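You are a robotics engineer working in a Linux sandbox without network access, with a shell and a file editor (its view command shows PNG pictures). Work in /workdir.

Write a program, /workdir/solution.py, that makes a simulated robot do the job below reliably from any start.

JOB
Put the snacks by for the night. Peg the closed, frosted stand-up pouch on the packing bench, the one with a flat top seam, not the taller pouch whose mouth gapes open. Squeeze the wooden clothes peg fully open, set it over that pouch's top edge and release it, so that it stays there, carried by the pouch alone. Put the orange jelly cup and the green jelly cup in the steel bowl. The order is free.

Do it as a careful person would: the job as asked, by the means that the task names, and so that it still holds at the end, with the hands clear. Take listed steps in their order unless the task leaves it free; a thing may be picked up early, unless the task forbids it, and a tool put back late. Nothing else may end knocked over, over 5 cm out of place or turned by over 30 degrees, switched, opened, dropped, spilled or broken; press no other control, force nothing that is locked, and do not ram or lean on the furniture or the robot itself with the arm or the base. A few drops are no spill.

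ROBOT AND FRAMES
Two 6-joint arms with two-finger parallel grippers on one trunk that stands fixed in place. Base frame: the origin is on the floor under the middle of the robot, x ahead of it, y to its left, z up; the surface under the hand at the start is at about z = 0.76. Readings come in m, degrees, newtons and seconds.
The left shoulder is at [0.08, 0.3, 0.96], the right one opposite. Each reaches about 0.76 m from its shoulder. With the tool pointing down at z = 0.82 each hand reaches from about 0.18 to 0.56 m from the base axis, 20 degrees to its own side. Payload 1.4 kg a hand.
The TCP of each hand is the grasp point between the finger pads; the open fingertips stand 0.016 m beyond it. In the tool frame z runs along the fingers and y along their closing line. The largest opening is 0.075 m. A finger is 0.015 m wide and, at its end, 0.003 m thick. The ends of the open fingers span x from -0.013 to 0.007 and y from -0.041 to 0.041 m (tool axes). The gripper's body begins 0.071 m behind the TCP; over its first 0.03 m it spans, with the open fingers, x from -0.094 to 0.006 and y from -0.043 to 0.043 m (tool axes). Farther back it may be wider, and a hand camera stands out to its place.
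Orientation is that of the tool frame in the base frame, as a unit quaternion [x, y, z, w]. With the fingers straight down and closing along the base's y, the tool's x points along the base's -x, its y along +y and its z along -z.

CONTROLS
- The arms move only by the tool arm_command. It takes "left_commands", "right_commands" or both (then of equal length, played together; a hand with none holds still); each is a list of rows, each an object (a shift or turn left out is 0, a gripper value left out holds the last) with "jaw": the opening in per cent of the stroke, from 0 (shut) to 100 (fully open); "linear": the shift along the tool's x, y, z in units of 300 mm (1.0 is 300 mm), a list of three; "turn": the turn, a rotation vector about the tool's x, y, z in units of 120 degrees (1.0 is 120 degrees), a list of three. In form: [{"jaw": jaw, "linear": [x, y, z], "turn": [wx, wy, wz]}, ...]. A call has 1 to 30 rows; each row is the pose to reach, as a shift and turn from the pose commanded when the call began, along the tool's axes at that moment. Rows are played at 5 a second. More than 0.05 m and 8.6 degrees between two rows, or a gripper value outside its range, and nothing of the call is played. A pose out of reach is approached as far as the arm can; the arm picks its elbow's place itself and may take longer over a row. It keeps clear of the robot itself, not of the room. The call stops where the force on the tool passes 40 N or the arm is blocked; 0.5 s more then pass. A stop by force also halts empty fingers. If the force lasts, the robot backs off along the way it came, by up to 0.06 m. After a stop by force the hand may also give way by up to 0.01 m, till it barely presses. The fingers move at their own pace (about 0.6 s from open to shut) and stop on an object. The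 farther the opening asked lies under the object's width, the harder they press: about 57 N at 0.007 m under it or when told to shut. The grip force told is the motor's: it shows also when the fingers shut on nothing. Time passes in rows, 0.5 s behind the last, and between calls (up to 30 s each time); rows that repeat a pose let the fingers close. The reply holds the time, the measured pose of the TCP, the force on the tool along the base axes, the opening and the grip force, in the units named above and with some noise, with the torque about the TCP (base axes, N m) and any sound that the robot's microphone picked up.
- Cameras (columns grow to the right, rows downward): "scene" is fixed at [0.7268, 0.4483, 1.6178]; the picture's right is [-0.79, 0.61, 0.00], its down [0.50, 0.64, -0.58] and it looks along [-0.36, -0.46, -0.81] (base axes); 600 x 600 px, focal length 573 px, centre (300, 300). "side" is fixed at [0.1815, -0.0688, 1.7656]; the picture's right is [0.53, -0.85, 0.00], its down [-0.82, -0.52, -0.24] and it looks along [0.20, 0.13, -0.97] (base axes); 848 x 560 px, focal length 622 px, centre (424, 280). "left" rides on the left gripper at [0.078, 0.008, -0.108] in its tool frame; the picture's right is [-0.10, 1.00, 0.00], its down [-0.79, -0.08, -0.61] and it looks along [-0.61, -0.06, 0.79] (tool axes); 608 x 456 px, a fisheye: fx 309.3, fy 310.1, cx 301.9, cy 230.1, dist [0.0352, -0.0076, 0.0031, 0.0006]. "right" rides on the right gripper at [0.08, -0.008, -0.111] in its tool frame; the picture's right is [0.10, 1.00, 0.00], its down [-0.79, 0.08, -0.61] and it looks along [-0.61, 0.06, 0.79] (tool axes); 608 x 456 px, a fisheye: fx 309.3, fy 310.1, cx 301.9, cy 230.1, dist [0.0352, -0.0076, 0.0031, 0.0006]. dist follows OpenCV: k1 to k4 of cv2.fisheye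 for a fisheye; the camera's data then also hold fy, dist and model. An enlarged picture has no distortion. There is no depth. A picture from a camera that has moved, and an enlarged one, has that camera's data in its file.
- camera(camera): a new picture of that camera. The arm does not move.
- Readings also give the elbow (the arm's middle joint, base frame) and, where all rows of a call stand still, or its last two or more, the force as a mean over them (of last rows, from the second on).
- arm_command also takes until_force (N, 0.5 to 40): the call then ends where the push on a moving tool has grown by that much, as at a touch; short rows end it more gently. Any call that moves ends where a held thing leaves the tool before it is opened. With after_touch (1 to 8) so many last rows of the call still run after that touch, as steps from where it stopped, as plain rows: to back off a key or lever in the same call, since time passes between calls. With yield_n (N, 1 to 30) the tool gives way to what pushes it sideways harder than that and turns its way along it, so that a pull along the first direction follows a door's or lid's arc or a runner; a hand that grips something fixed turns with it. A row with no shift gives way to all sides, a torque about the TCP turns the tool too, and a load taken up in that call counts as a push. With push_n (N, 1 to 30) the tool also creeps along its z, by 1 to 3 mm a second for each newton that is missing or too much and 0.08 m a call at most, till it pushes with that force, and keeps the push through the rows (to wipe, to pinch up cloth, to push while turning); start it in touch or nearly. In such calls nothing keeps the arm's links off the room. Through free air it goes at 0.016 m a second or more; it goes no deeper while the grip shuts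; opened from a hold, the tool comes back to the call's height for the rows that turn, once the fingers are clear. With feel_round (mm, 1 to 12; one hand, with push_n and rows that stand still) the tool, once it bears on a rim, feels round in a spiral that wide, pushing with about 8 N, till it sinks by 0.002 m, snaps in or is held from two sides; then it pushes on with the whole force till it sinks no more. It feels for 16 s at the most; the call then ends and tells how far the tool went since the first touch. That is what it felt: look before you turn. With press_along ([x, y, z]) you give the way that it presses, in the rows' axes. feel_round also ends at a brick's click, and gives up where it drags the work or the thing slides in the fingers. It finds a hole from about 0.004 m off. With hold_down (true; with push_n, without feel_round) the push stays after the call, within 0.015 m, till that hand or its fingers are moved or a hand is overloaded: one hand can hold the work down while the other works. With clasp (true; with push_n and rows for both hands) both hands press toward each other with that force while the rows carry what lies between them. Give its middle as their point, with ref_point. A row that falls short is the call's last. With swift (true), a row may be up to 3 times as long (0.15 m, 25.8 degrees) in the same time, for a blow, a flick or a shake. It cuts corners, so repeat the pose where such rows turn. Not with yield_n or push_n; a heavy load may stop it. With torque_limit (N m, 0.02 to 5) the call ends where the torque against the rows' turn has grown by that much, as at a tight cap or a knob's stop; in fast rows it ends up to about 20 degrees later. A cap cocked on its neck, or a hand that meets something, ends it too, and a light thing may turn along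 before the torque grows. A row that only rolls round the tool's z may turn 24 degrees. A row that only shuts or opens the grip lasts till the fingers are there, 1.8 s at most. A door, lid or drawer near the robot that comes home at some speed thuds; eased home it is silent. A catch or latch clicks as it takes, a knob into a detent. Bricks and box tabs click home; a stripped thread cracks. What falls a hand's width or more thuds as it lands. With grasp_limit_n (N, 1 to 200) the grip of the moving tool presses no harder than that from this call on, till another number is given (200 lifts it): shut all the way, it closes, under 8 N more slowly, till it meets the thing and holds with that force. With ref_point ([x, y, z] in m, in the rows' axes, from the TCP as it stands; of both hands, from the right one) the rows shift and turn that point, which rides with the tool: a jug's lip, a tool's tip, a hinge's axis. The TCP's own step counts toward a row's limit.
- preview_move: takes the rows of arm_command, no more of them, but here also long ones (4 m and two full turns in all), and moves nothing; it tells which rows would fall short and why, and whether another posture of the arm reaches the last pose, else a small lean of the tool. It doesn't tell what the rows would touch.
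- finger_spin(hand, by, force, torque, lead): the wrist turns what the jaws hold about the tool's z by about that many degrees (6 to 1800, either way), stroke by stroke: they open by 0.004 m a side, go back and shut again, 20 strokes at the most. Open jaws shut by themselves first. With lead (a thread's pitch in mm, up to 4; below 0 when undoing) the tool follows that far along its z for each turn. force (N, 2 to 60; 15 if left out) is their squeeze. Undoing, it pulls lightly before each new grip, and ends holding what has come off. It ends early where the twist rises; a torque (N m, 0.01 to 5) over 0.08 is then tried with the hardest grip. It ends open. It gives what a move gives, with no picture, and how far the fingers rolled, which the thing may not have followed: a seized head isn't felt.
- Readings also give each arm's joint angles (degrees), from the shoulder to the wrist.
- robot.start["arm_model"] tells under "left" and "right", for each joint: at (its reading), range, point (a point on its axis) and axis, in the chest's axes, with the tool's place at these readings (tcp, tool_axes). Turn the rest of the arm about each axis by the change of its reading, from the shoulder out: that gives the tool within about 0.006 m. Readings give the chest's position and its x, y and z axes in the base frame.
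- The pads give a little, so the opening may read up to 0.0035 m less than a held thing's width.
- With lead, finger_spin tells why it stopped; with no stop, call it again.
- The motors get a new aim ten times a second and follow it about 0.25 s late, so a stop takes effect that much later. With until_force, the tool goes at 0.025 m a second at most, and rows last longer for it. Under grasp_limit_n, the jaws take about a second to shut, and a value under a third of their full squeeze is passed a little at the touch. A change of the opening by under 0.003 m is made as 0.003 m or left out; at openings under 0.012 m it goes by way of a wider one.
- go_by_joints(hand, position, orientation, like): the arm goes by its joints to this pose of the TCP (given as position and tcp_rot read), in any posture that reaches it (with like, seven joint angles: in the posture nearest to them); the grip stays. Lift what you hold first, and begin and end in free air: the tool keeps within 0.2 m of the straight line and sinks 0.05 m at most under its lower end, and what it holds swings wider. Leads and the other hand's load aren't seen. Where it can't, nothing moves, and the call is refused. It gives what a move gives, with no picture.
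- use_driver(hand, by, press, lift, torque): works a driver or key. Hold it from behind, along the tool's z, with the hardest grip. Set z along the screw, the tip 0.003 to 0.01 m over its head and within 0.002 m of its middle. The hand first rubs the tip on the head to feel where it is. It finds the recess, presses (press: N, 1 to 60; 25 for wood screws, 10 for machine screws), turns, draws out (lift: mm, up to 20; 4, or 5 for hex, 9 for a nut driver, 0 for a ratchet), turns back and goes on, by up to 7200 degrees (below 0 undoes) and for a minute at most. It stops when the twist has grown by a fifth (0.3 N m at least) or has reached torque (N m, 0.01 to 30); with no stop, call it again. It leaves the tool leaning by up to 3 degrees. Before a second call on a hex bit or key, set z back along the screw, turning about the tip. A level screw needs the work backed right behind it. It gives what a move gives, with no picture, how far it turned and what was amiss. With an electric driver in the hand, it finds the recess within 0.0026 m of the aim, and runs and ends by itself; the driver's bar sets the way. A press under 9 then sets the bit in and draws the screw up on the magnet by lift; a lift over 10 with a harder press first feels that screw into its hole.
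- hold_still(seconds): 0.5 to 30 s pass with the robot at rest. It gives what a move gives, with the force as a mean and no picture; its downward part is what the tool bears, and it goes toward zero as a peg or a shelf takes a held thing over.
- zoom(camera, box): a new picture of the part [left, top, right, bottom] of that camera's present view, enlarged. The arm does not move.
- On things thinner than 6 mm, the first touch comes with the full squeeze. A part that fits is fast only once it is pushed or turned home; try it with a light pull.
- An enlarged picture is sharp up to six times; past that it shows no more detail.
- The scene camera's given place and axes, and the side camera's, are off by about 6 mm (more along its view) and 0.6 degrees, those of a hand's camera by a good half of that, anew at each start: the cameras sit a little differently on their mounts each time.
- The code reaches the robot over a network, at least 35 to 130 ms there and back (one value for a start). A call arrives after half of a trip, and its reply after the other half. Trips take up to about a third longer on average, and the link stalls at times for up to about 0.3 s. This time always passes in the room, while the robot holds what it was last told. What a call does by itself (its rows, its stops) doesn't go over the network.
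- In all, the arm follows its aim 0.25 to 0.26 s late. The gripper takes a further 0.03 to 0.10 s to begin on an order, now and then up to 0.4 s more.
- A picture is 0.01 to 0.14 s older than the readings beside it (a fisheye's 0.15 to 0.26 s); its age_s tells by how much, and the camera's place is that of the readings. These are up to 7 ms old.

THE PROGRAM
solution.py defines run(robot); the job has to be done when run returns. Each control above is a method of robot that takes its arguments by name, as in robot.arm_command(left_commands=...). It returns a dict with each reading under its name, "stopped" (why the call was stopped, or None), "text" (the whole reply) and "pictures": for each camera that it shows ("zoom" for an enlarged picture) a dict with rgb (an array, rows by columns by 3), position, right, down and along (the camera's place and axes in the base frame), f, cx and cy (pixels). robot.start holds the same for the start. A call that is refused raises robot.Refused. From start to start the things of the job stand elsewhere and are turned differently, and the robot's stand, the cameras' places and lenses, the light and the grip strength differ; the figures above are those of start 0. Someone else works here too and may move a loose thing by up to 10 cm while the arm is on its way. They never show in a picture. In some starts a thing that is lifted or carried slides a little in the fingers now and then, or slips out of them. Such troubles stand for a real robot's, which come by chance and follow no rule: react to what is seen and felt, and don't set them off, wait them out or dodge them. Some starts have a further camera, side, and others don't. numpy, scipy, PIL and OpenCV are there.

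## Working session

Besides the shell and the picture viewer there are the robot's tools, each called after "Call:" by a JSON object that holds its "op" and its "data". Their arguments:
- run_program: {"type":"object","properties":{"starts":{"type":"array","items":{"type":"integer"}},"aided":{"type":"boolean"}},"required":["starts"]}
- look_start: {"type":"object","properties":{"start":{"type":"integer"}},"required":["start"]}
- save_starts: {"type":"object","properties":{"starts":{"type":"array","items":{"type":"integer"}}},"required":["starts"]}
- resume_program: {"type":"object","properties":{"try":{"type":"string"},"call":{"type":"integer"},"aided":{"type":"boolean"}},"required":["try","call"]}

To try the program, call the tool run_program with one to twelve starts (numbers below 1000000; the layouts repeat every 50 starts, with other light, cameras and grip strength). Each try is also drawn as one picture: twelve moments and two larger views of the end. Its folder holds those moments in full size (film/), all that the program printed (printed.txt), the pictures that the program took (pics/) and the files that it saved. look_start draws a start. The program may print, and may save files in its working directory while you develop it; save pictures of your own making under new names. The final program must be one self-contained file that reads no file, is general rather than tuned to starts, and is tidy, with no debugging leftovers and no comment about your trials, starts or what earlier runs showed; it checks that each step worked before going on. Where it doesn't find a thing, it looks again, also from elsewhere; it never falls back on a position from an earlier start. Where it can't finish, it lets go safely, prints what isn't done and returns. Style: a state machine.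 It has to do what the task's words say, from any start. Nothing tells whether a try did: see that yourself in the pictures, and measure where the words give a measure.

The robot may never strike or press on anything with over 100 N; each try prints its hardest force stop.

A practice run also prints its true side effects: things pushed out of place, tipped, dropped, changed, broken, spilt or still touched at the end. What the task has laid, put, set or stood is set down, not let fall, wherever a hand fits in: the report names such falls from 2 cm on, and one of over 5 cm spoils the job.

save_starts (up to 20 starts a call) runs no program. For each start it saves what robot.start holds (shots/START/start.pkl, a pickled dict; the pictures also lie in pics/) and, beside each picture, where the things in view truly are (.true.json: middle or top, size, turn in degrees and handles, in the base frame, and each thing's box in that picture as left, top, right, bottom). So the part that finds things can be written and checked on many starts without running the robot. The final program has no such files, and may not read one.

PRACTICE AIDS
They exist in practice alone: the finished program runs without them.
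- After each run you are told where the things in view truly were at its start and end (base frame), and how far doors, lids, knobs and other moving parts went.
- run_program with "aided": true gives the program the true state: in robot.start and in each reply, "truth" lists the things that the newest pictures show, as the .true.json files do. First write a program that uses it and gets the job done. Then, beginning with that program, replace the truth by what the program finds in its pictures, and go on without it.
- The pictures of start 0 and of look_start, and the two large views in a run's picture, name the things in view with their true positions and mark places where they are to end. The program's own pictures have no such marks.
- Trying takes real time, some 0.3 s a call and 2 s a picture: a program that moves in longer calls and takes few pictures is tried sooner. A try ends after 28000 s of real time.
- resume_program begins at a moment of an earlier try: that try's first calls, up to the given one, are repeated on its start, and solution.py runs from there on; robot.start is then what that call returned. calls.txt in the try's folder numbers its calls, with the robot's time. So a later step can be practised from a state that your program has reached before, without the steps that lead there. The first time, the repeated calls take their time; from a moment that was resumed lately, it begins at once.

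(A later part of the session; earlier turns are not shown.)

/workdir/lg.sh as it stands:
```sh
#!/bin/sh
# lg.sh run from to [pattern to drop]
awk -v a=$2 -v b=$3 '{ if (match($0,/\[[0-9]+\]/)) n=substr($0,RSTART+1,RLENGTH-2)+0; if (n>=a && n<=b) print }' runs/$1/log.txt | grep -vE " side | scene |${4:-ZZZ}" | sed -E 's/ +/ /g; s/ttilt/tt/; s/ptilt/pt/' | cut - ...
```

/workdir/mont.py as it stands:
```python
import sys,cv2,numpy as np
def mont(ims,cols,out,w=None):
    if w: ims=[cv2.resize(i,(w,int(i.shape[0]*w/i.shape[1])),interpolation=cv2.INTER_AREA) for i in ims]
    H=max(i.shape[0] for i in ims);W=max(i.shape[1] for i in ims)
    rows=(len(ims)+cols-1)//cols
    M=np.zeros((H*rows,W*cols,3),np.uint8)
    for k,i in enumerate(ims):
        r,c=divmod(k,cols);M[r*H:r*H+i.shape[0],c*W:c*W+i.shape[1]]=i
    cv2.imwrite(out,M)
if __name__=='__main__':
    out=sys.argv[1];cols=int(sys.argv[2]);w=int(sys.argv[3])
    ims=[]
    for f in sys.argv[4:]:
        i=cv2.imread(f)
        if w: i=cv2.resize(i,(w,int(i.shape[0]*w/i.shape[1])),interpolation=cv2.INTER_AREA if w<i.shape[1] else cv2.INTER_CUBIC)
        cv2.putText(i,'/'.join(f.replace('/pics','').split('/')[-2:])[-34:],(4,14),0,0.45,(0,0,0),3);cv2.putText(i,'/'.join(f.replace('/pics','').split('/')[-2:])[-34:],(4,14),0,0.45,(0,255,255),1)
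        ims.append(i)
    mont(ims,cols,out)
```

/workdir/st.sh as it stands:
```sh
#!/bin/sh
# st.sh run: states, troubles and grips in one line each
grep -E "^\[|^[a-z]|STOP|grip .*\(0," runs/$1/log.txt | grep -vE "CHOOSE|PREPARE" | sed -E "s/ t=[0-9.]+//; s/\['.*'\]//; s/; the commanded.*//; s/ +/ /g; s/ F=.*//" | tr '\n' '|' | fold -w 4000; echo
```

Call:
{"op": "run_program", "data": {"starts": [19,1,2,3], "aided": true}}

```text
start 19: the program ran to its end; ended at 998 s after 526 calls; force stops 0; side effects: none; picture: runs/070_start19/film.png
truly, at the start (base frame, m): clothes peg jaw middle [0.447, 0.04, 0.769], turned to -0.0 degrees (shut 0.0, open 12.0); clothes peg middle [0.451, 0.042, 0.763], turned -154.0 degrees; green wafer roll pouch middle [0.554, 0.132, 0.84], turned 96.0 degrees; jelly cup middle [0.358, 0.133, 0.771], turned -118.0 degrees; steel mixing bowl middle [0.704, -0.132, 0.805], turned 143.0 degrees; jelly cup middle [0.433, -0.022, 0.771], turned 2.0 degrees; sealer timer dial middle [0.561, -0.365, 0.791], turned to 0.0 degrees (shut 0.0, open 240.0); memo pad middle [0.579, 0.33, 0.764], turned -110.0 degrees; clear wrapper middle [0.621, 0.361, 0.76], its own corners [[0.588, 0.399, 0.76], [0.58, 0.33, 0.76], [0.655, 0.322, 0.76], [0.662, 0.391, 0.76]], 100% lying open; sealer arm middle [0.713, -0.37, 0.902], turned to -0.0 degrees (shut 0.0, open 20.0); heat sealer middle [0.73, -0.37, 0.809], turned -90.0 degrees; tea carton flap middle [0.727, 0.212, 0.768], turned to 52.0 degrees (shut 0.0, open 88.0); foil tea packet middle [0.795, 0.217, 0.77], turned 94.0 degrees; tea carton middle [0.793, 0.217, 0.772], turned 94.0 degrees
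truly, at the end (base frame, m): clothes peg jaw middle [0.353, -0.018, 0.765], turned to -0.0 degrees (shut 0.0, open 12.0); clothes peg middle [0.36, -0.021, 0.765], turned 104.0 degrees; green wafer roll pouch middle [0.554, 0.135, 0.84], turned 91.0 degrees; jelly cup middle [0.719, -0.153, 0.775], turned -142.0 degrees; steel mixing bowl middle [0.704, -0.133, 0.805], turned 145.0 degrees; jelly cup middle [0.706, -0.107, 0.775], turned -70.0 degrees; sealer timer dial middle [0.561, -0.365, 0.791], turned to 0.0 degrees (shut 0.0, open 240.0); memo pad middle [0.579, 0.33, 0.764], turned -110.0 degrees; sealer arm middle [0.713, -0.37, 0.902], turned to -0.0 degrees (shut 0.0, open 20.0); clear wrapper middle [0.621, 0.361, 0.76], its own corners [[0.588, 0.399, 0.76], [0.58, 0.33, 0.76], [0.655, 0.322, 0.76], [0.662, 0.391, 0.76]], 100% lying open
truly, parts that move: clothes peg jaw turns from 0 (shut) to 12 (open) degrees: -0 at the start, -0 to 12 on the way, -0 at the end; sealer timer dial turns from 0 (shut) to 240 (open) degrees: 0 at the start, 0 to 0 on the way, 0 at the end; sealer arm turns from 0 (shut) to 20 (open) degrees: -0 at the start, -0 to -0 on the way, -0 at the end; tea carton flap turns from 0 (shut) to 88 (open) degrees: 52 at the start, 52 to 52 on the way, 52 at the end
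let_go: the seam is not between the peg's jaws
feel_edge: the pouch's top edge is not to be felt
hover: the pouch is not where it was
hover: the pouch is not where it was
hover: the pouch is not where it was
hover: the pouch is not where it was
hover: the pouch is not where it was
hover: the pouch is not where it was
hover: the pouch is not where it was
hover: the pouch is not where it was
Not done: the peg on the closed pouch

start 1: the program ran to its end; ended at 332 s after 194 calls; force stops 0; side effects: none; picture: runs/070_start1/film.png
truly, at the start (base frame, m): clothes peg jaw middle [0.332, 0.095, 0.769], turned to -0.0 degrees (shut 0.0, open 12.0); clothes peg middle [0.331, 0.1, 0.763], turned -82.0 degrees; green wafer roll pouch middle [0.551, 0.14, 0.84], turned -61.0 degrees; jelly cup middle [0.439, 0.164, 0.771], turned -100.0 degrees; steel mixing bowl middle [0.634, -0.133, 0.805], turned 24.0 degrees; jelly cup middle [0.386, -0.029, 0.771], turned 100.0 degrees; sealer timer dial middle [0.611, -0.415, 0.791], turned to 0.0 degrees (shut 0.0, open 240.0); memo pad middle [0.629, 0.28, 0.764], turned -110.0 degrees; clear wrapper middle [0.671, 0.311, 0.76], its own corners [[0.638, 0.349, 0.76], [0.63, 0.28, 0.76], [0.705, 0.272, 0.76], [0.712, 0.341, 0.76]], 100% lying open; sealer arm middle [0.763, -0.42, 0.902], turned to -0.0 degrees (shut 0.0, open 20.0); heat sealer middle [0.78, -0.42, 0.809], turned -90.0 degrees; tea carton flap middle [0.777, 0.162, 0.768], turned to 52.0 degrees (shut 0.0, open 88.0)
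truly, at the end (base frame, m): clothes peg jaw middle [0.525, 0.176, 0.948], turned to 4.5 degrees (shut 0.0, open 12.0); clothes peg middle [0.53, 0.179, 0.952], turned 118.0 degrees; green wafer roll pouch middle [0.55, 0.14, 0.84], turned -59.0 degrees; jelly cup middle [0.632, -0.154, 0.776], turned -57.0 degrees; steel mixing bowl middle [0.634, -0.133, 0.805], turned 24.0 degrees; jelly cup middle [0.622, -0.121, 0.775], turned 65.0 degrees; sealer timer dial middle [0.611, -0.415, 0.791], turned to 0.0 degrees (shut 0.0, open 240.0); memo pad middle [0.629, 0.28, 0.764], turned -110.0 degrees; clear wrapper middle [0.671, 0.311, 0.76], its own corners [[0.638, 0.349, 0.76], [0.63, 0.28, 0.76], [0.705, 0.272, 0.76], [0.712, 0.341, 0.76]], 100% lying open; sealer arm middle [0.763, -0.42, 0.902], turned to -0.0 degrees (shut 0.0, open 20.0)
truly, parts that move: clothes peg jaw turns from 0 (shut) to 12 (open) degrees: -0 at the start, -0 to 12 on the way, 4.5 at the end; sealer timer dial turns from 0 (shut) to 240 (open) degrees: 0 at the start, 0 to 0 on the way, 0 at the end; sealer arm turns from 0 (shut) to 20 (open) degrees: -0 at the start, -0 to -0 on the way, -0 at the end; tea carton flap turns from 0 (shut) to 88 (open) degrees: 52 at the start, 52 to 52 on the way, 52 at the end
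All done.

start 2: the program ran to its end; ended at 595 s after 356 calls; force stops 0; side effects: none; picture: runs/070_start2/film.png
truly, at the start (base frame, m): clothes peg jaw middle [0.345, -0.034, 0.769], turned to -0.0 degrees (shut 0.0, open 12.0); clothes peg middle [0.346, -0.039, 0.763], turned 107.0 degrees; green wafer roll pouch middle [0.472, 0.147, 0.84], turned -160.0 degrees; jelly cup middle [0.359, 0.264, 0.771], turned -56.0 degrees; steel mixing bowl middle [0.7, -0.151, 0.805], turned -155.0 degrees; jelly cup middle [0.453, -0.053, 0.771], turned -3.0 degrees; memo pad middle [0.579, 0.28, 0.764], turned -110.0 degrees; sealer timer dial middle [0.561, -0.415, 0.791], turned to 0.0 degrees (shut 0.0, open 240.0); clear wrapper middle [0.621, 0.311, 0.76], its own corners [[0.588, 0.349, 0.76], [0.58, 0.28, 0.76], [0.655, 0.272, 0.76], [0.662, 0.341, 0.76]], 100% lying open; sealer arm middle [0.713, -0.42, 0.902], turned to -0.0 degrees (shut 0.0, open 20.0); heat sealer middle [0.73, -0.42, 0.809], turned -90.0 degrees; tea carton flap middle [0.727, 0.162, 0.768], turned to 52.0 degrees (shut 0.0, open 88.0); foil tea packet middle [0.795, 0.167, 0.77], turned 94.0 degrees; tea carton middle [0.793, 0.167, 0.772], turned 94.0 degrees
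truly, at the end (base frame, m): clothes peg jaw middle [0.378, 0.013, 0.765], turned to -0.0 degrees (shut 0.0, open 12.0); clothes peg middle [0.371, 0.015, 0.765], turned 41.0 degrees; green wafer roll pouch middle [0.472, 0.147, 0.84], turned -160.0 degrees; jelly cup middle [0.702, -0.125, 0.775], turned -93.0 degrees; steel mixing bowl middle [0.699, -0.151, 0.805], turned -156.0 degrees; jelly cup middle [0.716, -0.172, 0.775], turned -9.0 degrees; sealer timer dial middle [0.561, -0.415, 0.791], turned to 0.0 degrees (shut 0.0, open 240.0); memo pad middle [0.579, 0.28, 0.764], turned -110.0 degrees; clear wrapper middle [0.621, 0.311, 0.76], its own corners [[0.588, 0.349, 0.76], [0.58, 0.28, 0.76], [0.655, 0.272, 0.76], [0.662, 0.341, 0.76]], 100% lying open; sealer arm middle [0.713, -0.42, 0.902], turned to -0.0 degrees (shut 0.0, open 20.0)
truly, parts that move: clothes peg jaw turns from 0 (shut) to 12 (open) degrees: -0 at the start, -0 to 12 on the way, -0 at the end; sealer timer dial turns from 0 (shut) to 240 (open) degrees: 0 at the start, 0 to 0 on the way, 0 at the end; sealer arm turns from 0 (shut) to 20 (open) degrees: -0 at the start, -0 to -0 on the way, -0 at the end; tea carton flap turns from 0 (shut) to 88 (open) degrees: 52 at the start, 52 to 52 on the way, 52 at the end
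s not where it was
hover: the pouch is not where it was
hover: the pouch is not where it was
hover: the pouch is not where it was
hover: the pouch is not where it was
hover: the pouch is not where it was
hover: the pouch is not where it was
hover: the pouch is not where it was
hover: the pouch is not where it was
hover: the pouch is not where it was
hover: the pouch is not where it was
hover: the pouch is not where it was
hover: the pouch is not where it was
Not done: the peg on the closed pouch

start 3: the program ran to its end; ended at 1201 s after 1060 calls; force stops 0; side effects: none; picture: runs/070_start3/film.png
truly, at the start (base frame, m): clothes peg jaw middle [0.36, 0.077, 0.769], turned to -0.0 degrees (shut 0.0, open 12.0); clothes peg middle [0.357, 0.081, 0.763], turned -47.0 degrees; green wafer roll pouch middle [0.578, 0.104, 0.84], turned 11.0 degrees; jelly cup middle [0.331, 0.185, 0.771], turned 170.0 degrees; steel mixing bowl middle [0.692, -0.184, 0.805], turned -106.0 degrees; jelly cup middle [0.451, -0.254, 0.771], turned 132.0 degrees; memo pad middle [0.579, 0.23, 0.764], turned -110.0 degrees; sealer timer dial middle [0.561, -0.465, 0.791], turned to 0.0 degrees (shut 0.0, open 240.0); clear wrapper middle [0.621, 0.261, 0.76], its own corners [[0.588, 0.299, 0.76], [0.58, 0.23, 0.76], [0.655, 0.222, 0.76], [0.662, 0.291, 0.76]], 100% lying open; sealer arm middle [0.713, -0.47, 0.902], turned to -0.0 degrees (shut 0.0, open 20.0); heat sealer middle [0.73, -0.47, 0.809], turned -90.0 degrees; tea carton flap middle [0.727, 0.112, 0.768], turned to 52.0 degrees (shut 0.0, open 88.0)
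truly, at the end (base frame, m): clothes peg jaw middle [0.531, 0.091, 0.946], turned to 4.3 degrees (shut 0.0, open 12.0); clothes peg middle [0.53, 0.097, 0.951], turned 175.0 degrees; green wafer roll pouch middle [0.578, 0.104, 0.84], turned 10.0 degrees; jelly cup middle [0.696, -0.202, 0.775], turned 131.0 degrees; steel mixing bowl middle [0.692, -0.184, 0.805], turned -106.0 degrees; jelly cup middle [0.689, -0.159, 0.775], turned 128.0 degrees; sealer timer dial middle [0.561, -0.465, 0.791], turned to 0.0 degrees (shut 0.0, open 240.0); memo pad middle [0.579, 0.23, 0.764], turned -110.0 degrees; clear wrapper middle [0.621, 0.261, 0.76], its own corners [[0.588, 0.299, 0.76], [0.58, 0.23, 0.76], [0.655, 0.222, 0.76], [0.662, 0.291, 0.76]], 100% lying open; sealer arm middle [0.713, -0.47, 0.902], turned to -0.0 degrees (shut 0.0, open 20.0)
truly, parts that move: clothes peg jaw turns from 0 (shut) to 12 (open) degrees: -0 at the start, -0 to 12 on the way, 4.3 at the end; sealer timer dial turns from 0 (shut) to 240 (open) degrees: 0 at the start, 0 to 0 on the way, 0 at the end; sealer arm turns from 0 (shut) to 20 (open) degrees: -0 at the start, -0 to -0 on the way, -0 at the end; tea carton flap turns from 0 (shut) to 88 (open) degrees: 52 at the start, 52 to 52 on the way, 52 at the end
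take: no hand can get at the peg
inspect: the peg is not where it was
inspect: the peg is not where it was
choose: the peg is not to be found
choose: the peg is not to be found
choose: the peg is not to be found
inspect: the peg is not where it was
choose: the peg is not to be found
choose: the peg is not to be found
inspect: the peg is not where it was
choose: the peg is not to be found
inspect: the peg is not where it was
choose: the peg is not to be found
Not done: the peg on the closed pouch
```

```bash
cd /workdir && for s in 19 2 3; do echo == $s; ./st.sh 070_start$s | cut -c1-2200; done
```

```text
== 19
[9] INSPECT None|[17] TAKE right| [26] grip right (0, 18) -> 0.0274|[27] PUT_IN_BOWL right|[46] INSPECT right|[54] TAKE right| [67] grip right (0, 18) -> 0.0258|[68] PUT_IN_BOWL right|[87] INSPECT right|[94] TAKE left| [105] grip left (0, 200) -> 0.0086|[106] RELAY left|[125] INSPECT left|[134] TAKE left| [154] grip left (0, 200) -> 0.0078|[156] HOVER left|[168] FEEL_EDGE left|[195] STRADDLE left|[244] LET_GO left| [245] grip left (0, 28) -> 0.0072| [246] grip left (0, 14) -> 0.0074| [247] grip left (0, 6) -> 0.0108| [248] grip left (0,) -> 0.007|let_go: the seam is not between the peg's jaws|[248] RECOVER left|[252] HOVER left|[262] FEEL_EDGE left|feel_edge: the pouch's top edge is not to be felt|[285] RECOVER left|[289] HOVER left|hover: the pouch is not where it was|[292] RECOVER left|[295] HOVER left|hover: the pouch is not where it was|[298] RECOVER left|[315] INSPECT left|[324] TAKE right| [339] grip left (0, 200) -> 0.0108|[340] RELAY left|[351] INSPECT left|[358] TAKE left| [372] grip left (0, 200) -> 0.011|[373] RELAY left|[386] INSPECT left|[393] TAKE right| [408] grip left (0, 200) -> 0.0108|[409] RELAY left|[420] INSPECT left|[427] TAKE right| [442]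 grip right (0, 200) -> 0.0084|[444] HOVER right|hover: the pouch is not where it was|[448] RECOVER right|[452] HOVER right|hover: the pouch is not where it was|[456] RECOVER right|[460] HOVER right|hover: the pouch is not where it was|[464] RECOVER right|[468] HOVER right|hover: the pouch is not where it was|[472] RECOVER right|[485] INSPECT right|[492] TAKE right| [502] grip right (0, 200) -> 0.0074|[504] HOVER right|hover: the pouch is not where it was|[508] RECOVER right|[512] HOVER right|hover: the pouch is not where it was|[516] GIVE_UP right|
== 2
[9] INSPECT None|[17] TAKE right| [28] grip right (0, 18) -> 0.0273|[29] PUT_IN_BOWL right|[48] INSPECT right|[55] TAKE left| [64] grip left (0, 18) -> 0.0267|[65] RELAY left|[78] INSPECT left|[85] TAKE right| [96] grip right (0, 18) -> 0.0263|[97] PUT_IN_BOWL right|[114] INSPECT right|[123] TAKE left| [135] grip right (0, 200) -> 0.0088|[136] RELAY right|[147] INSPECT right|[154] TAKE left| [167] grip left (0, 200) -> 0.0079|[169] HOVER left|hover: the pouch is not where it was|[173] RECOVER left|[176] HOVER left|hover: the pouch is not where it was|[179] RECOVER left|[182] HOVER left|hover: the pouch is not where it was|[185] RECOVER left|[188] HOVER left|hover: the pouch is not where it was|[191] RECOVER left|[204] INSPECT left|[211] TAKE left| [222] grip left (0, 200) -> 0.0081|[224] HOVER left|hover: the pouch is not where it was|[228] RECOVER left|[231] HOVER left|hover: the pouch is not where it was|[234] RECOVER left|[237] HOVER left|hover: the pouch is not where it was|[240] RECOVER left|[243] HOVER left|hover: the pouch is not where it was|[246] RECOVER left|[259] INSPECT left|[266] TAKE left| [276] grip left (0, 200) -> 0.0079|[278] HOVER left|hover: the pouch is not where it was|[282] RECOVER left|[285] HOVER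 left|hover: the pouch is not where it was|[288] RECOVER left|[291] HOVER left|hover: the pouch is not where it was|[294] RECOVER left|[297] HOVER left|hover: the pouch is not where it was|[300] RECOVER left|[315] INSPECT left|[322] TAKE left| [332] grip left (0, 200) -> 0.0075|[334] HOVER left|hover: the pouch is not where it was|[338] RECOVER left|[341] HOVER left|hover: the pouch is not where it was|[344] RECOVER left|[345] GIVE_UP left|
== 3
[9] INSPECT None|[17] TAKE right| [26] grip right (0, 18) -> 0.027|[27] PUT_IN_BOWL right|[46] INSPECT right|[53] TAKE right| [63] grip right (0, 18) -> 0.0267|[64] PUT_IN_BOWL right|[82] INSPECT right|[89] TAKE left|take: the peg is not where it was|[92] RECOVER left|[96] INSPECT left|[103] TAKE left| [118] grip left (0, 200) -> 0.0088|[119] RELAY left|[133] INSPECT left|[141] TAKE left| [153] grip left (0, 200) -> 0.008|[155] HOVER left|[165] FEEL_EDGE left|[178] STRADDLE left|[181] LET_GO left| [182] grip left (0, 28) -> 0.0085| [183] grip left (0, 14) -> 0.0095| [184] grip left (0, 6) -> 0.01|[187] CHECK_PEG left|check_peg: the peg has not stayed on the pouch|[191] RECOVER left|[197] INSPECT left|inspect: the peg is not where it was|[203] RECOVER left|[209] SEARCH left|choose: the peg is not to be found|[253] RECOVER left|[259] SEARCH left|[304] INSPECT left|inspect: the peg is not where it was|[312] RECOVER right|[318] SEARCH right|choose: the peg is not to be found|[361] RECOVER right|[367] SEARCH right|choose: the peg is not to be found|[406] RECOVER right|[412] SEARCH right|[450] INSPECT right|inspect: the peg is not where it was|[459] RECOVER right|[466] SEARCH right|choose: the peg is not to be found|[510] RECOVER right|[516] INSPECT right|[526] TAKE right|take: no hand can get at the peg|[526] RECOVER right|[532] INSPECT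 right|inspect: the peg is not where it was|[540] RECOVER left|[547] SEARCH left|[590] INSPECT left|inspect: the peg is not where it was|[597] RECOVER right|[605] SEARCH right|choose: the peg is not to be found|[648] RECOVER right|[654] SEARCH right|choose: the peg is not to be found|[698] RECOVER right|[704] SEARCH right|choose: the peg is not to be found|[753] RECOVER right|[759] SEARCH right|[767] INSPECT right|inspect: the peg is not where it was|[775] RECOVER right|[782] SEARCH right|choose: the peg is not to be found|[823] RECOVER right|[829] SEARCH right|choose: the peg is not to be found|[873] RECOVER right|[879] SEARCH right|[907] INSPECT right|inspect: the peg is not where it was|[916] RECOVER right|[923] SEARCH right|choose: the peg is not to be found|[968] RECOVER right|[972] SEARCH right|[1007] INSPECT right|inspect: the p
```

```bash
cd /workdir && ./lg.sh 070_start2 169 176 ZZZ 220; ./lg.sh 070_start3 184 192 ZZZ 220;  ./lg.sh 070_start19 154 292 " line | pouch q" 200; ls runs/070_start2/*pouch*.jpg | head -20; ls runs/070_start3/*peg*.jpg | head -40
```

```text
 [169] #96 left peg q=0.96 at [366.4 6.7 806.1] err [ -2.6 -10.3 1.1] yaw -6.6 tt 92 intool [15. -0.6 23.7] up [-4.5 57.1 -1.7]
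[169] t=240.9 HOVER ['peg'] left
 [172] #97 left peg q=0.95 at [376.9 132.4 990.6] err [-1.1 0.4 0.6] yaw 71.8 tt 95 intool [15.6 0. 24.3] up [-57.3 -0.1 -0.3]
 [173] #98 left pouch q=0.19 at [475.6 155.2 860.2] err [ 3.6 8.2 -4.3] yaw 4.0 tt 0 intool [ 63.8 -19.1 181.1] up [-6.3 6.8 56.5]
hover: the pouch is not where it was
[173] t=253.6 RECOVER ['peg'] left
[174] t=258.0 CHOOSE ['peg'] left
[176] t=258.0 HOVER ['peg'] left
 [184] grip left (0, 6) -> 0.01 F=7.9
 [185] grip left (0.021,) -> 0.021 F=0.0
 [186] grip left (0.045,) -> 0.045 F=0.1
 [187] line left left [ 2.8 1.4 0.3 -0.6 0.2 0.1] F=[3.4, -2.1, 0.1] w=0.045
[187] t=290.6 CHECK_PEG ['peg'] left
 [189] #110 left peg q=0.41 at [531.1 92.9 952. ] err [ 1.1 -4.1 -2. ] yaw 114.0 tt 92 intool [19.1 -1.9 49.4] up [-56.5 -0.9 -9.7]
 [190] line left left [-3.1 -1.2 -0.4 0.6 -0.5 -0.4] F=[0.5, 0.3, -1.9] w=0.045
check_peg: the peg has not stayed on the pouch
[191] t=300.6 RECOVER ['peg'] left
[191] t=300.6 CHOOSE ['peg'] left
 [154] grip left (0, 200) -> 0.0078 F=50.0
 [156] #101 left peg q=0.96 at [375.7 38.5 787.7] err [-15.3 -15.5 -3.3] yaw 6.6 tt 83 intool [15.7 -0.7 24.9] up [-6.3 56.9 -2.3]
[156] t=226.2 HOVER ['peg'] left
 [159] #102 left peg q=0.84 at [517.7 200.7 999.6] err [-2.3 0.7 1.6] yaw -20.1 tt 101 intool [16.8 -0.5 25.3] up [-56.6 0.1 8.9]
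 [160] see_mouth [69.6 23.3 38.2] tip -4.9 lean 0.3 skew -0.8 w=0.0074 | pivot est [69.4 26.3 38.1] true [72.7 24.1 38. ] jaw 12.0 pt 0
 [163] #104 left peg q=0.81 at [537.7 180.8 979.1] err [-3.3 -1.2 5.1] yaw -21.3 tt 103 intool [17.3 -0.7 25.4] up [-56.1 -0.7 11.7]
 [164] see_mouth [48.4 3.6 14.3] tip -7.1 lean -0.1 skew -0.0 w=0.0074 | pivot est [48.5 8.1 14. ] true [50.8 7.2 14. ] jaw 12.0 pt 0
 [166] #106 left peg q=0.82 at [535.8 176.6 977.2] err [-3.2 -3.4 5.2] yaw -23.4 tt 104 intool [17.1 -0.6 25. ] up [-55.9 -1.7 12.7]
 [167] see_mouth [44.2 4.2 9.8] tip -8.1 lean -1.5 skew -0.3 w=0.0074 | pivot est [45.1 9.3 9.4] true [49.1 9.5 12. ] jaw 12.0 pt 0
[168] t=242.5 FEEL_EDGE ['peg'] left
 [169] see_mouth [47.2 8.6 13.6] tip -8.0 lean 0.7 skew 0.4 w=0.0074 | pivot est [46.8 13.7 13.2] true [49.6 12.5 14. ] jaw 12.0 pt 0
 [171] see_mouth [43.3 8.4 8.5] tip -8.8 lean 0.7 skew 0.0 w=0.0074 | pivot est [42.9 13.9 8.1] true [45.7 13.1 9. ] jaw 12.0 pt 0
 [171] dab [-2.6 9.6] -> [ 8.4 8.5 938.6] edge 0.0
 [173] see_mouth [40.3 5.8 3.6] tip -9.0 lean -0.0 skew 0.1 w=0.0074 | pivot est [40.3 11.4 3.2] true [44.2 10.3 6. ] jaw 12.0 pt 0
 [173] dab [-1.2 1.5] -> [ 5.8 3.6 936.5] edge 0.0
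 [175] see_mouth [40.4 5.5 6.7] tip -9.0 lean -0.0 skew -0.0 w=0.0074 | pivot est [40.4 11.1 6.3] true [45.2 10.1 8. ] jaw 12.0 pt 0
 [175] dab [0.1 1.5] -> [ 5.5 6.7 938.7] edge 0.0
 [177] see_mouth [41.3 6.2 5.4] tip -9.1 lean 0.3 skew 0.4 w=0.0074 | pivot est [41.1 11.9 4.9] true [45.3 11.1 7. ] jaw 12.0 pt 0
 [177] dab [0.3 1.5] -> [ 6.2 5.4 937.2] edge 0.0
 [179] see_mouth [42.8 6. 2.9] tip -8.9 lean 0.5 skew -0.2 w=0.0074 | pivot est [42.5 11.5 2.4] true [45.3 11.1 2. ] jaw 12.0 pt 0
 [179] dab [-0.1 1.5] -> [ 6. 2.9 933.1] edge 0.0
 [181] see_mouth [40.4 5.5 2.2] tip -9.3 lean 0.2 skew 0.4 w=0.0074 | pivot est [40.3 11.4 1.8] true [44.2 10.3 4. ] jaw 12.0 pt 0
 [181] dab [0. 1.5] -> [ 5.5 2.2 934.8] edge 0.0
 [183] see_mouth [42.7 5.9 0.9] tip -9.0 lean 0.4 skew 0.1 w=0.0074 | pivot est [42.4 11.5 0.5] true [45.3 11.1 1. ] jaw 12.0 pt 0
 [183] dab [0.2 1.5] -> [ 5.9 0.9 932.1] edge 0.0
 [185] see_mouth [43.9 6.9 -0.1] tip -9.1 lean 0.8 skew -0.1 w=0.0074 | pivot est [43.4 12.6 -0.6] true [45.1 11.9 -1. ] jaw 12.0 pt 0
 [185] dab [0.1 1.5] -> [ 6.9 -0.1 929.6] edge 0.0
 [187] see_mouth [43. 5.2 0.3] tip -9.4 lean 0.8 skew 0.2 w=0.0074 | pivot est [42.5 11.1 -0.1] true [44. 11. -1.] jaw 12.0 pt 0
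 [187] dab [-0.5 1.5] -> [ 5.2 0.3 929.8] edge 0.0
 [189] see_mouth [43.3 5.6 0.6] tip -9.9 lean 0.6 skew 0.0 w=0.0074 | pivot est [42.9 11.8 0. ] true [44. 11. -1.] jaw 12.0 pt 0
 [189] dab [0.4 1.5] -> [ 5.6 0.6 930.1] edge 0.0
 [191] see_mouth [42.4 5.5 1. ] tip -9.7 lean 0.6 skew 0.1 w=0.0074 | pivot est [42. 11.6 0.4] true [45. 10.9 1. ] jaw 12.0 pt 0
 [191] dab [0.2 0. ] -> [ 5.5 1. 931. ] edge 0.0
 [193] see_mouth [43.8 6.4 -0.2] tip -9.6 lean 0.8 skew 0.2 w=0.0074 | pivot est [43.3 12.5 -0.7] true [45.3 12.9 -1. ] jaw 12.0 pt 0
 [193] dab [0.2 1.5] -> [ 6.4 -0.2 929.4] edge 0.0
 [195] see_mouth [41.9 6.9 -0.2] tip -10.2 lean 0.7 skew 0.1 w=0.0074 | pivot est [41.5 13.3 -0.8] true [45.1 11.9 -1. ] jaw 12.0 pt 1
 [195] dab [-0.2 0. ] -> [ 6.9 -0.2 929.6] edge 0.0
[195] t=322.4 STRADDLE ['peg'] left
 [196] see_mouth [42.9 7. 0.8] tip -10.2 lean 0.9 skew 0.2 w=0.0074 | pivot est [42.4 13.5 0.2] true [45.1 11.9 -1. ] jaw 12.0 pt 1
 [198] see_mouth [40.9 0.2 -2.7] tip -10.7 lean 0.1 skew 0.6 w=0.0074 | pivot est [40.9 6.9 -3.3] true [45.4 6.8 -1. ] jaw 12.0 pt 0
 [198] dab [-7. -1.] -> [ 0.2 -2.7 929.7] edge 929.6
 [200] see_mouth [41.7 -1.3 -2.3] tip -10.8 lean 0.1 skew 0.5 w=0.0074 | pivot est [41.6 5.5 -2.9] true [45.2 4.8 -2. ] jaw 12.0 pt 0
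 [200] dab [-1.3 0. ] -> [ -1.3 -2.3 929.8] edge 929.6
 [202] see_mouth [41.7 0.9 -0.9] tip -10.9 lean 0.2 skew 0.9 w=0.0076 | pivot est [41.5 7.7 -1.6] true [45.4 6.8 -1. ] jaw 12.0 pt 1
 [202] dab [2.7 0. ] -> [ 0.9 -0.9 930.7] edge 929.6
 [204] see_mouth [42.8 0.8 0.7] tip -11.6 lean 0.5 skew 0.9 w=0.0076 | pivot est [42.5 8.1 -0.1] true [44.4 6.9 -2. ] jaw 12.0 pt 1
 [204] dab [0.3 2.4] -> [ 0.8 0.7 930.9] edge 929.6
 [206] see_mouth [44.6 1.5 2.6] tip -12.8 lean 0.7 skew 1.2 w=0.0076 | pivot est [44.2 9.5 1.7] true [44.2 6.7 -1. ] jaw 12.0 pt 2
 [206] dab [0.4 2.5] -> [ 1.5 2.6 931.2] edge 929.6
 [208] see_mouth [39.9 2.9 2.6] tip -15.4 lean 0.3 skew 1.3 w=0.007 | pivot est [39.7 12.6 1.2] true [43.1 5.8 -3. ] jaw 12.0 pt 4
 [208] dab [0. 2.7] -> [ 2.9 2.6 932.9] edge 929.6
 [210] see_mouth [42.6 1.2 -8.3] tip -12.2 lean 1.3 skew 2.7 w=0.007 | pivot est [41.8 8.8 -9.1] true [ 44.9 6.4 -13. ] jaw 12.0 pt 1
 [210] dab [-0.7 3.7] -> [ 1.2 -8.3 921.1] edge 929.6
 [212] see_mouth [ 41. 0.6 -10. ] tip -10.5 lean 0.5 skew 2.6 w=0.007 | pivot est [ 40.7 7.2 -10.6] true [ 44.9 6.4 -13. ] jaw 12.0 pt 1
 [212] dab [ 0.1 -3.3] -> [ 0.6 -10. 921.1] edge 929.6
 [214] see_mouth [43. 1.8 4.4] tip -12.5 lean 1.3 skew 1.9 w=0.0072 | pivot est [42.2 9.7 3.5] true [45.2 6.6 -2. ] jaw 12.0 pt 2
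 [214] dab [ 0.1 -3.3] -> [ 1.8 4.4 932.2] edge 929.6
 [216] see_mouth [39.3 1.9 2.2] tip -14.2 lean 1.0 skew 2.3 w=0.0072 | pivot est [38.7 10.8 1.1] true [43.8 5.5 -2. ] jaw 12.0 pt 3
 [216] dab [-0.4 3.3] -> [ 1.9 2.2 931.9] edge 929.6
 [218] see_mouth [43.9 0.1 -7.3] tip -11.9 lean 1.5 skew 3.2 w=0.0072 | pivot est [43. 7.6 -8.1] true [ 45.7 6.1 -12. ] jaw 12.0 pt 1
 [218] dab [-0.4 3.1] -> [ 0.1 -7.3 920.6] edge 929.6
 [220] see_mouth [43.6 0.4 -3. ] tip -11.2 lean 1.6 skew 3.1 w=0.0072 | pivot est [42.6 7.5 -3.7] true [46.9 6.2 -8. ] jaw 12.0 pt 0
 [220] dab [ 0.3 -3.6] -> [ 0.4 -3. 924.7] edge 929.6
 [222] see_mouth [36.9 1.7 1.7] tip -13.1 lean 2.2 skew 2.4 w=0.0072 | pivot est [35.5 9.9 0.7] true [43.9 6.5 -5. ] jaw 12.0 pt 2
 [222] dab [ 0.1 -1.2] -> [ 1.7 1.7 930.4] edge 929.6
 [224] see_mouth [40.7 2.6 2.4] tip -12.7 lean 2.6 skew 3.2 w=0.0072 | pivot est [39.1 10.6 1.5] true [46.8 7. -5. ] jaw 12.0 pt 1
 [224] dab [-0.4 2.2] -> [ 2.6 2.4 929.1] edge 929.6
 [226] see_mouth [40.5 1.4 0.7] tip -13.0 lean 2.6 skew 4.0 w=0.007 | pivot est [38.9 9.6 -0.3] true [47.6 4.9 -7. ] jaw 12.0 pt 2
 [226] dab [-1. 0.] -> [ 1.4 0.7 927.5] edge 929.6
 [228] see_mouth [42.5 2.1 -6. ] tip -11.2 lean 1.8 skew 4.1 w=0.007 | pivot est [41.4 9.1 -6.7] true [ 50.7 8.6 -11. ] jaw 12.0 pt 0
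 [228] dab [-0.1 0.5] -> [ 2.1 -6. 921.5] edge 929.6
 [230] see_mouth [42.2 2.5 -1.9] tip -10.7 lean 1.8 skew 4.1 w=0.007 | pivot est [41.1 9.2 -2.6] true [49.8 9.6 -7. ] jaw 12.0 pt 0
 [230] dab [-0.5 -3.1] -> [ 2.5 -1.9 925.2] edge 929.6
 [232] see_mouth [41.9 1.2 -2.6] tip -10.8 lean 1.6 skew 4.3 w=0.007 | pivot est [40.9 8. -3.3] true [50.7 8.6 -7. ] jaw 12.0 pt 0
 [232] dab [-0.5 -0.9] -> [ 1.2 -2.6 925.4] edge 929.6
 [234] see_mouth [42.5 0.5 1.2] tip -11.1 lean 1.9 skew 4.2 w=0.007 | pivot est [41.3 7.5 0.5] true [50.6 7.6 -4. ] jaw 12.0 pt 0
 [234] dab [-0. -0.8] -> [ 0.5 1.2 928. ] edge 929.6
 [236] see_mouth [42.2 2.4 -4.6] tip -10.5 lean 1.8 skew 4.1 w=0.007 | pivot est [41. 9. -5.2] true [50.8 9.6 -8. ] jaw 12.0 pt 0
 [236] dab [0.2 0.8] -> [ 2.4 -4.6 923.7] edge 929.6
 [238] see_mouth [42.8 1.7 -5.2] tip -10.4 lean 1.9 skew 4.3 w=0.007 | pivot est [41.6 8.2 -5.8] true [50.7 8.6 -9. ] jaw 12.0 pt 0
 [238] dab [-0.6 -1.8] -> [ 1.7 -5.2 922.8] edge 929.6
 [240] see_mouth [43.3 0.9 2.4] tip -10.8 lean 2.3 skew 4.6 w=0.007 | pivot est [41.8 7.7 1.7] true [50.6 7.6 -3. ] jaw 12.0 pt 0
 [240] dab [-0.1 -2.3] -> [ 0.9 2.4 928.9] edge 929.6
 [242] see_mouth [43.4 1.7 1.8] tip -10.7 lean 2.0 skew 4.4 w=0.007 | pivot est [42.2 8.5 1.2] true [50.7 8.6 -4. ] jaw 12.0 pt 0
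 [242] dab [0.2 0. ] -> [ 1.7 1.8 928.6] edge 929.6
 [244] see_mouth [43.6 0.9 0.2] tip -10.8 lean 2.2 skew 4.6 w=0.007 | pivot est [42.2 7.7 -0.5] true [50.6 7.6 -5. ] jaw 12.0 pt 0
 [244] dab [-0.1 1.1] -> [ 0.9 0.2 926.9] edge 929.6
[244] t=471.3 LET_GO ['peg'] left
 [245] grip left (0, 28) -> 0.0072 F=31.0
 [246] grip left (0, 14) -> 0.0074 F=16.5
 [247] grip left (0, 6) -> 0.0108 F=8.2
 SOUND ['heard: thud']
 [248] grip left (0,) -> 0.007 F=49.8
let_go: the seam is not between the peg's jaws
[248] t=476.8 RECOVER ['peg'] left
[250] t=485.4 CHOOSE ['peg'] left
[252] t=485.4 HOVER ['peg'] left
 [254] #149 left peg q=0.54 at [520.1 204. 991.7] err [ -0.9 -10. -3.3] yaw -60.6 tt 99 intool [21.9 -0.4 28.6] up [-56.7 1.6 7.9]
 [255] see_mouth [73.9 26.8 36.6] tip -3.6 lean 2.8 skew 1.0 w=0.007 | pivot est [72.2 29.1 36.5] true [81.2 29.6 35. ] jaw 12.0 pt 0
 [257] #151 left peg q=0.63 at [541.2 178.6 974.5] err [ -1.8 -10.4 -0.5] yaw -70.7 tt 103 intool [21.7 -0.6 28.1] up [-55.8 -1.4 12.9]
 [258] see_mouth [43.1 3.1 11.2] tip -8.5 lean -0.9 skew 1.7 w=0.007 | pivot est [43.7 8.4 10.8] true [54.8 9.3 15. ] jaw 12.0 pt 0
 [260] #153 left peg q=0.57 at [536.7 178.1 975.2] err [ -2.3 -10.9 -1.8] yaw -68.7 tt 103 intool [21.7 -0.5 27.9] up [-56.1 -0.4 11.5]
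 [261] see_mouth [44. 8.1 14.5] tip -6.9 lean -0.6 skew -1.8 w=0.007 | pivot est [44.4 12.5 14.2] true [55. 13.3 18. ] jaw 12.0 pt 0
[262] t=500.0 FEEL_EDGE ['peg'] left
 [263] see_mouth [43.4 4.6 8.5] tip -7.7 lean 0.0 skew 0.5 w=0.007 | pivot est [43.4 9.5 8.2] true [54.8 10.3 13. ] jaw 12.0 pt 0
 [265] see_mouth [38.4 6.9 6. ] tip -8.1 lean -0.4 skew -0.3 w=0.007 | pivot est [38.6 12. 5.6] true [51. 13.5 11. ] jaw 12.0 pt 0
 [265] dab [1.4 4.5] -> [ 6.9 6. 935.8] edge 929.6
 [267] see_mouth [38.1 7.6 2.5] tip -7.9 lean -0.3 skew -0.4 w=0.007 | pivot est [38.3 12.5 2.1] true [51. 13.5 9. ] jaw 12.0 pt 0
 [267] dab [-0.5 1.5] -> [ 7.6 2.5 933. ] edge 929.6
 [269] see_mouth [39.1 6.3 0.6] tip -8.1 lean -0.2 skew -0.1 w=0.007 | pivot est [39.2 11.4 0.2] true [52. 12.5 6. ] jaw 12.0 pt 0
 [269] dab [-0.8 1.5] -> [ 6.3 0.6 930.6] edge 929.6
 [271] see_mouth [39.2 6. 2.3] tip -8.2 lean -0.0 skew -0.1 w=0.007 | pivot est [39.2 11.2 1.9] true [50.9 11.6 7. ] jaw 12.0 pt 0
 [271] dab [-0.2 1.5] -> [ 6. 2.3 931.6] edge 929.6
 [273] see_mouth [38.2 6.8 -3.5] tip -7.9 lean -0.2 skew 0.1 w=0.007 | pivot est [38.4 11.8 -3.8] true [52. 12.5 3. ] jaw 12.0 pt 0
 [273] dab [-0. 1.5] -> [ 6.8 -3.5 927.3] edge 929.6
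 [275] see_mouth [38.4 7. -5.5] tip -8.0 lean -0.3 skew -0.2 w=0.007 | pivot est [38.6 12. -5.9] true [52. 12.5 0. ] jaw 12.0 pt 0
 [275] dab [-0.4 1.5] -> [ 7. -5.5 925.1] edge 929.6
 [277] see_mouth [38.3 5.6 -3.2] tip -8.4 lean -0.2 skew -0.2 w=0.007 | pivot est [38.4 10.8 -3.6] true [50.9 11.6 2. ] jaw 12.0 pt 0
 [277] dab [-0.5 1.5] -> [ 5.6 -3.2 926.3] edge 929.6
 [279] see_mouth [38.9 5.7 -6.3] tip -8.2 lean -0.1 skew -0.1 w=0.007 | pivot est [39. 10.8 -6.6] true [51.9 11.5 0. ] jaw 12.0 pt 0
 [279] dab [0.2 1.5] -> [ 5.7 -6.3 923.8] edge 929.6
 [281] see_mouth [39.3 5.3 -3.3] tip -8.5 lean -0.0 skew -0.2 w=0.007 | pivot est [39.3 10.6 -3.7] true [50.9 11.6 2. ] jaw 12.0 pt 0
 [281] dab [0.2 1.5] -> [ 5.3 -3.3 925.8] edge 929.6
 [283] see_mouth [38.2 5.5 -4.8] tip -8.4 lean -0.0 skew -0.1 w=0.007 | pivot est [38.2 10.8 -5.2] true [50.9 11.6 0. ] jaw 12.0 pt 0
 [283] dab [0.4 1.5] -> [ 5.5 -4.8 924.3] edge 929.6
 [285] see_mouth [37.8 6.1 -9.7] tip -8.2 lean -0.2 skew -0.0 w=0.007 | pivot est [ 38. 11.3 -10.1] true [51. 12.6 -4. ] jaw 12.0 pt 0
 [285] dab [0.2 1.5] -> [ 6.1 -9.7 920.2] edge 929.6
feel_edge: the pouch's top edge is not to be felt
[285] t=568.8 RECOVER ['peg'] left
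[287] t=578.0 CHOOSE ['peg'] left
[289] t=578.0 HOVER ['peg'] left
 [291] #169 left peg q=0.55 at [522.2 212.5 996.1] err [-2.8 -9.5 -2.9] yaw -61.5 tt 101 intool [22.5 -0.3 28.6] up [-56.4 1.4 9.7]
hover: the pouch is not where it was
[292] t=585.6 RECOVER ['peg'] left
runs/070_start2/fit098_left_pouch_0.19.jpg
runs/070_start2/fit102_left_pouch_0.12.jpg
runs/070_start2/fit106_left_pouch_0.12.jpg
runs/070_start2/fit110_left_pouch_0.19.jpg
runs/070_start2/fit130_left_pouch_0.19.jpg
runs/070_start2/fit134_left_pouch_0.19.jpg
runs/070_start2/fit138_left_pouch_0.12.jpg
runs/070_start2/fit142_left_pouch_0.12.jpg
runs/070_start2/fit160_left_pouch_0.12.jpg
runs/070_start2/fit164_left_pouch_0.19.jpg
runs/070_start2/fit168_left_pouch_0.19.jpg
runs/070_start2/fit172_left_pouch_0.19.jpg
runs/070_start2/fit190_left_pouch_0.25.jpg
runs/070_start2/fit194_left_pouch_0.19.jpg
runs/070_start3/fit053_left_peg_0.91.jpg
runs/070_start3/fit054_left_peg_0.94.jpg
runs/070_start3/fit055_left_peg_0.95.jpg
runs/070_start3/fit062_left_peg_0.89.jpg
runs/070_start3/fit063_left_peg_1.00.jpg
runs/070_start3/fit064_left_peg_1.00.jpg
runs/070_start3/fit065_left_peg_1.00.jpg
runs/070_start3/fit066_left_peg_1.00.jpg
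runs/070_start3/fit067_left_peg_1.00.jpg
runs/070_start3/fit068_left_peg_1.00.jpg
runs/070_start3/fit069_left_peg_1.00.jpg
runs/070_start3/fit070_left_peg_1.00.jpg
runs/070_start3/fit071_left_peg_1.00.jpg
runs/070_start3/fit072_left_peg_1.00.jpg
runs/070_start3/fit073_left_peg_1.00.jpg
runs/070_start3/fit074_left_peg_1.00.jpg
runs/070_start3/fit075_left_peg_1.00.jpg
runs/070_start3/fit076_left_peg_1.00.jpg
runs/070_start3/fit083_left_peg_0.94.jpg
runs/070_start3/fit084_left_peg_0.96.jpg
runs/070_start3/fit085_left_peg_0.96.jpg
runs/070_start3/fit086_left_peg_0.98.jpg
runs/070_start3/fit087_left_peg_0.98.jpg
runs/070_start3/fit088_left_peg_0.98.jpg
runs/070_start3/fit089_left_peg_0.98.jpg
runs/070_start3/fit090_left_peg_0.98.jpg
runs/070_start3/fit091_left_peg_0.98.jpg
runs/070_start3/fit092_left_peg_0.98.jpg
runs/070_start3/fit093_left_peg_0.98.jpg
runs/070_start3/fit094_left_peg_0.96.jpg
runs/070_start3/fit095_left_peg_1.00.jpg
runs/070_start3/fit097_left_peg_0.96.jpg
runs/070_start3/fit099_left_peg_0.97.jpg
runs/070_start3/fit110_left_peg_0.41.jpg
runs/070_start3/fit113_side_peg_0.43.jpg
runs/070_start3/fit114_scene_peg_0.35.jpg
runs/070_start3/fit115_scene_peg_0.64.jpg
runs/070_start3/fit118_side_peg_0.30.jpg
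runs/070_start3/fit121_scene_peg_0.34.jpg
runs/070_start3/fit122_scene_peg_0.55.jpg
```

```bash
cd /workdir && python3 mont.py v/m.png 3 520 runs/070_start2/fit098_left_pouch_0.19.jpg runs/070_start2/fit097*.jpg runs/070_start3/fit110_left_peg_0.41.jpg runs/070_start19/fit102*.jpg runs/070_start19/fit149*.jpg runs/070_start19/fit170*.jpg
```

```text
(no output)
```

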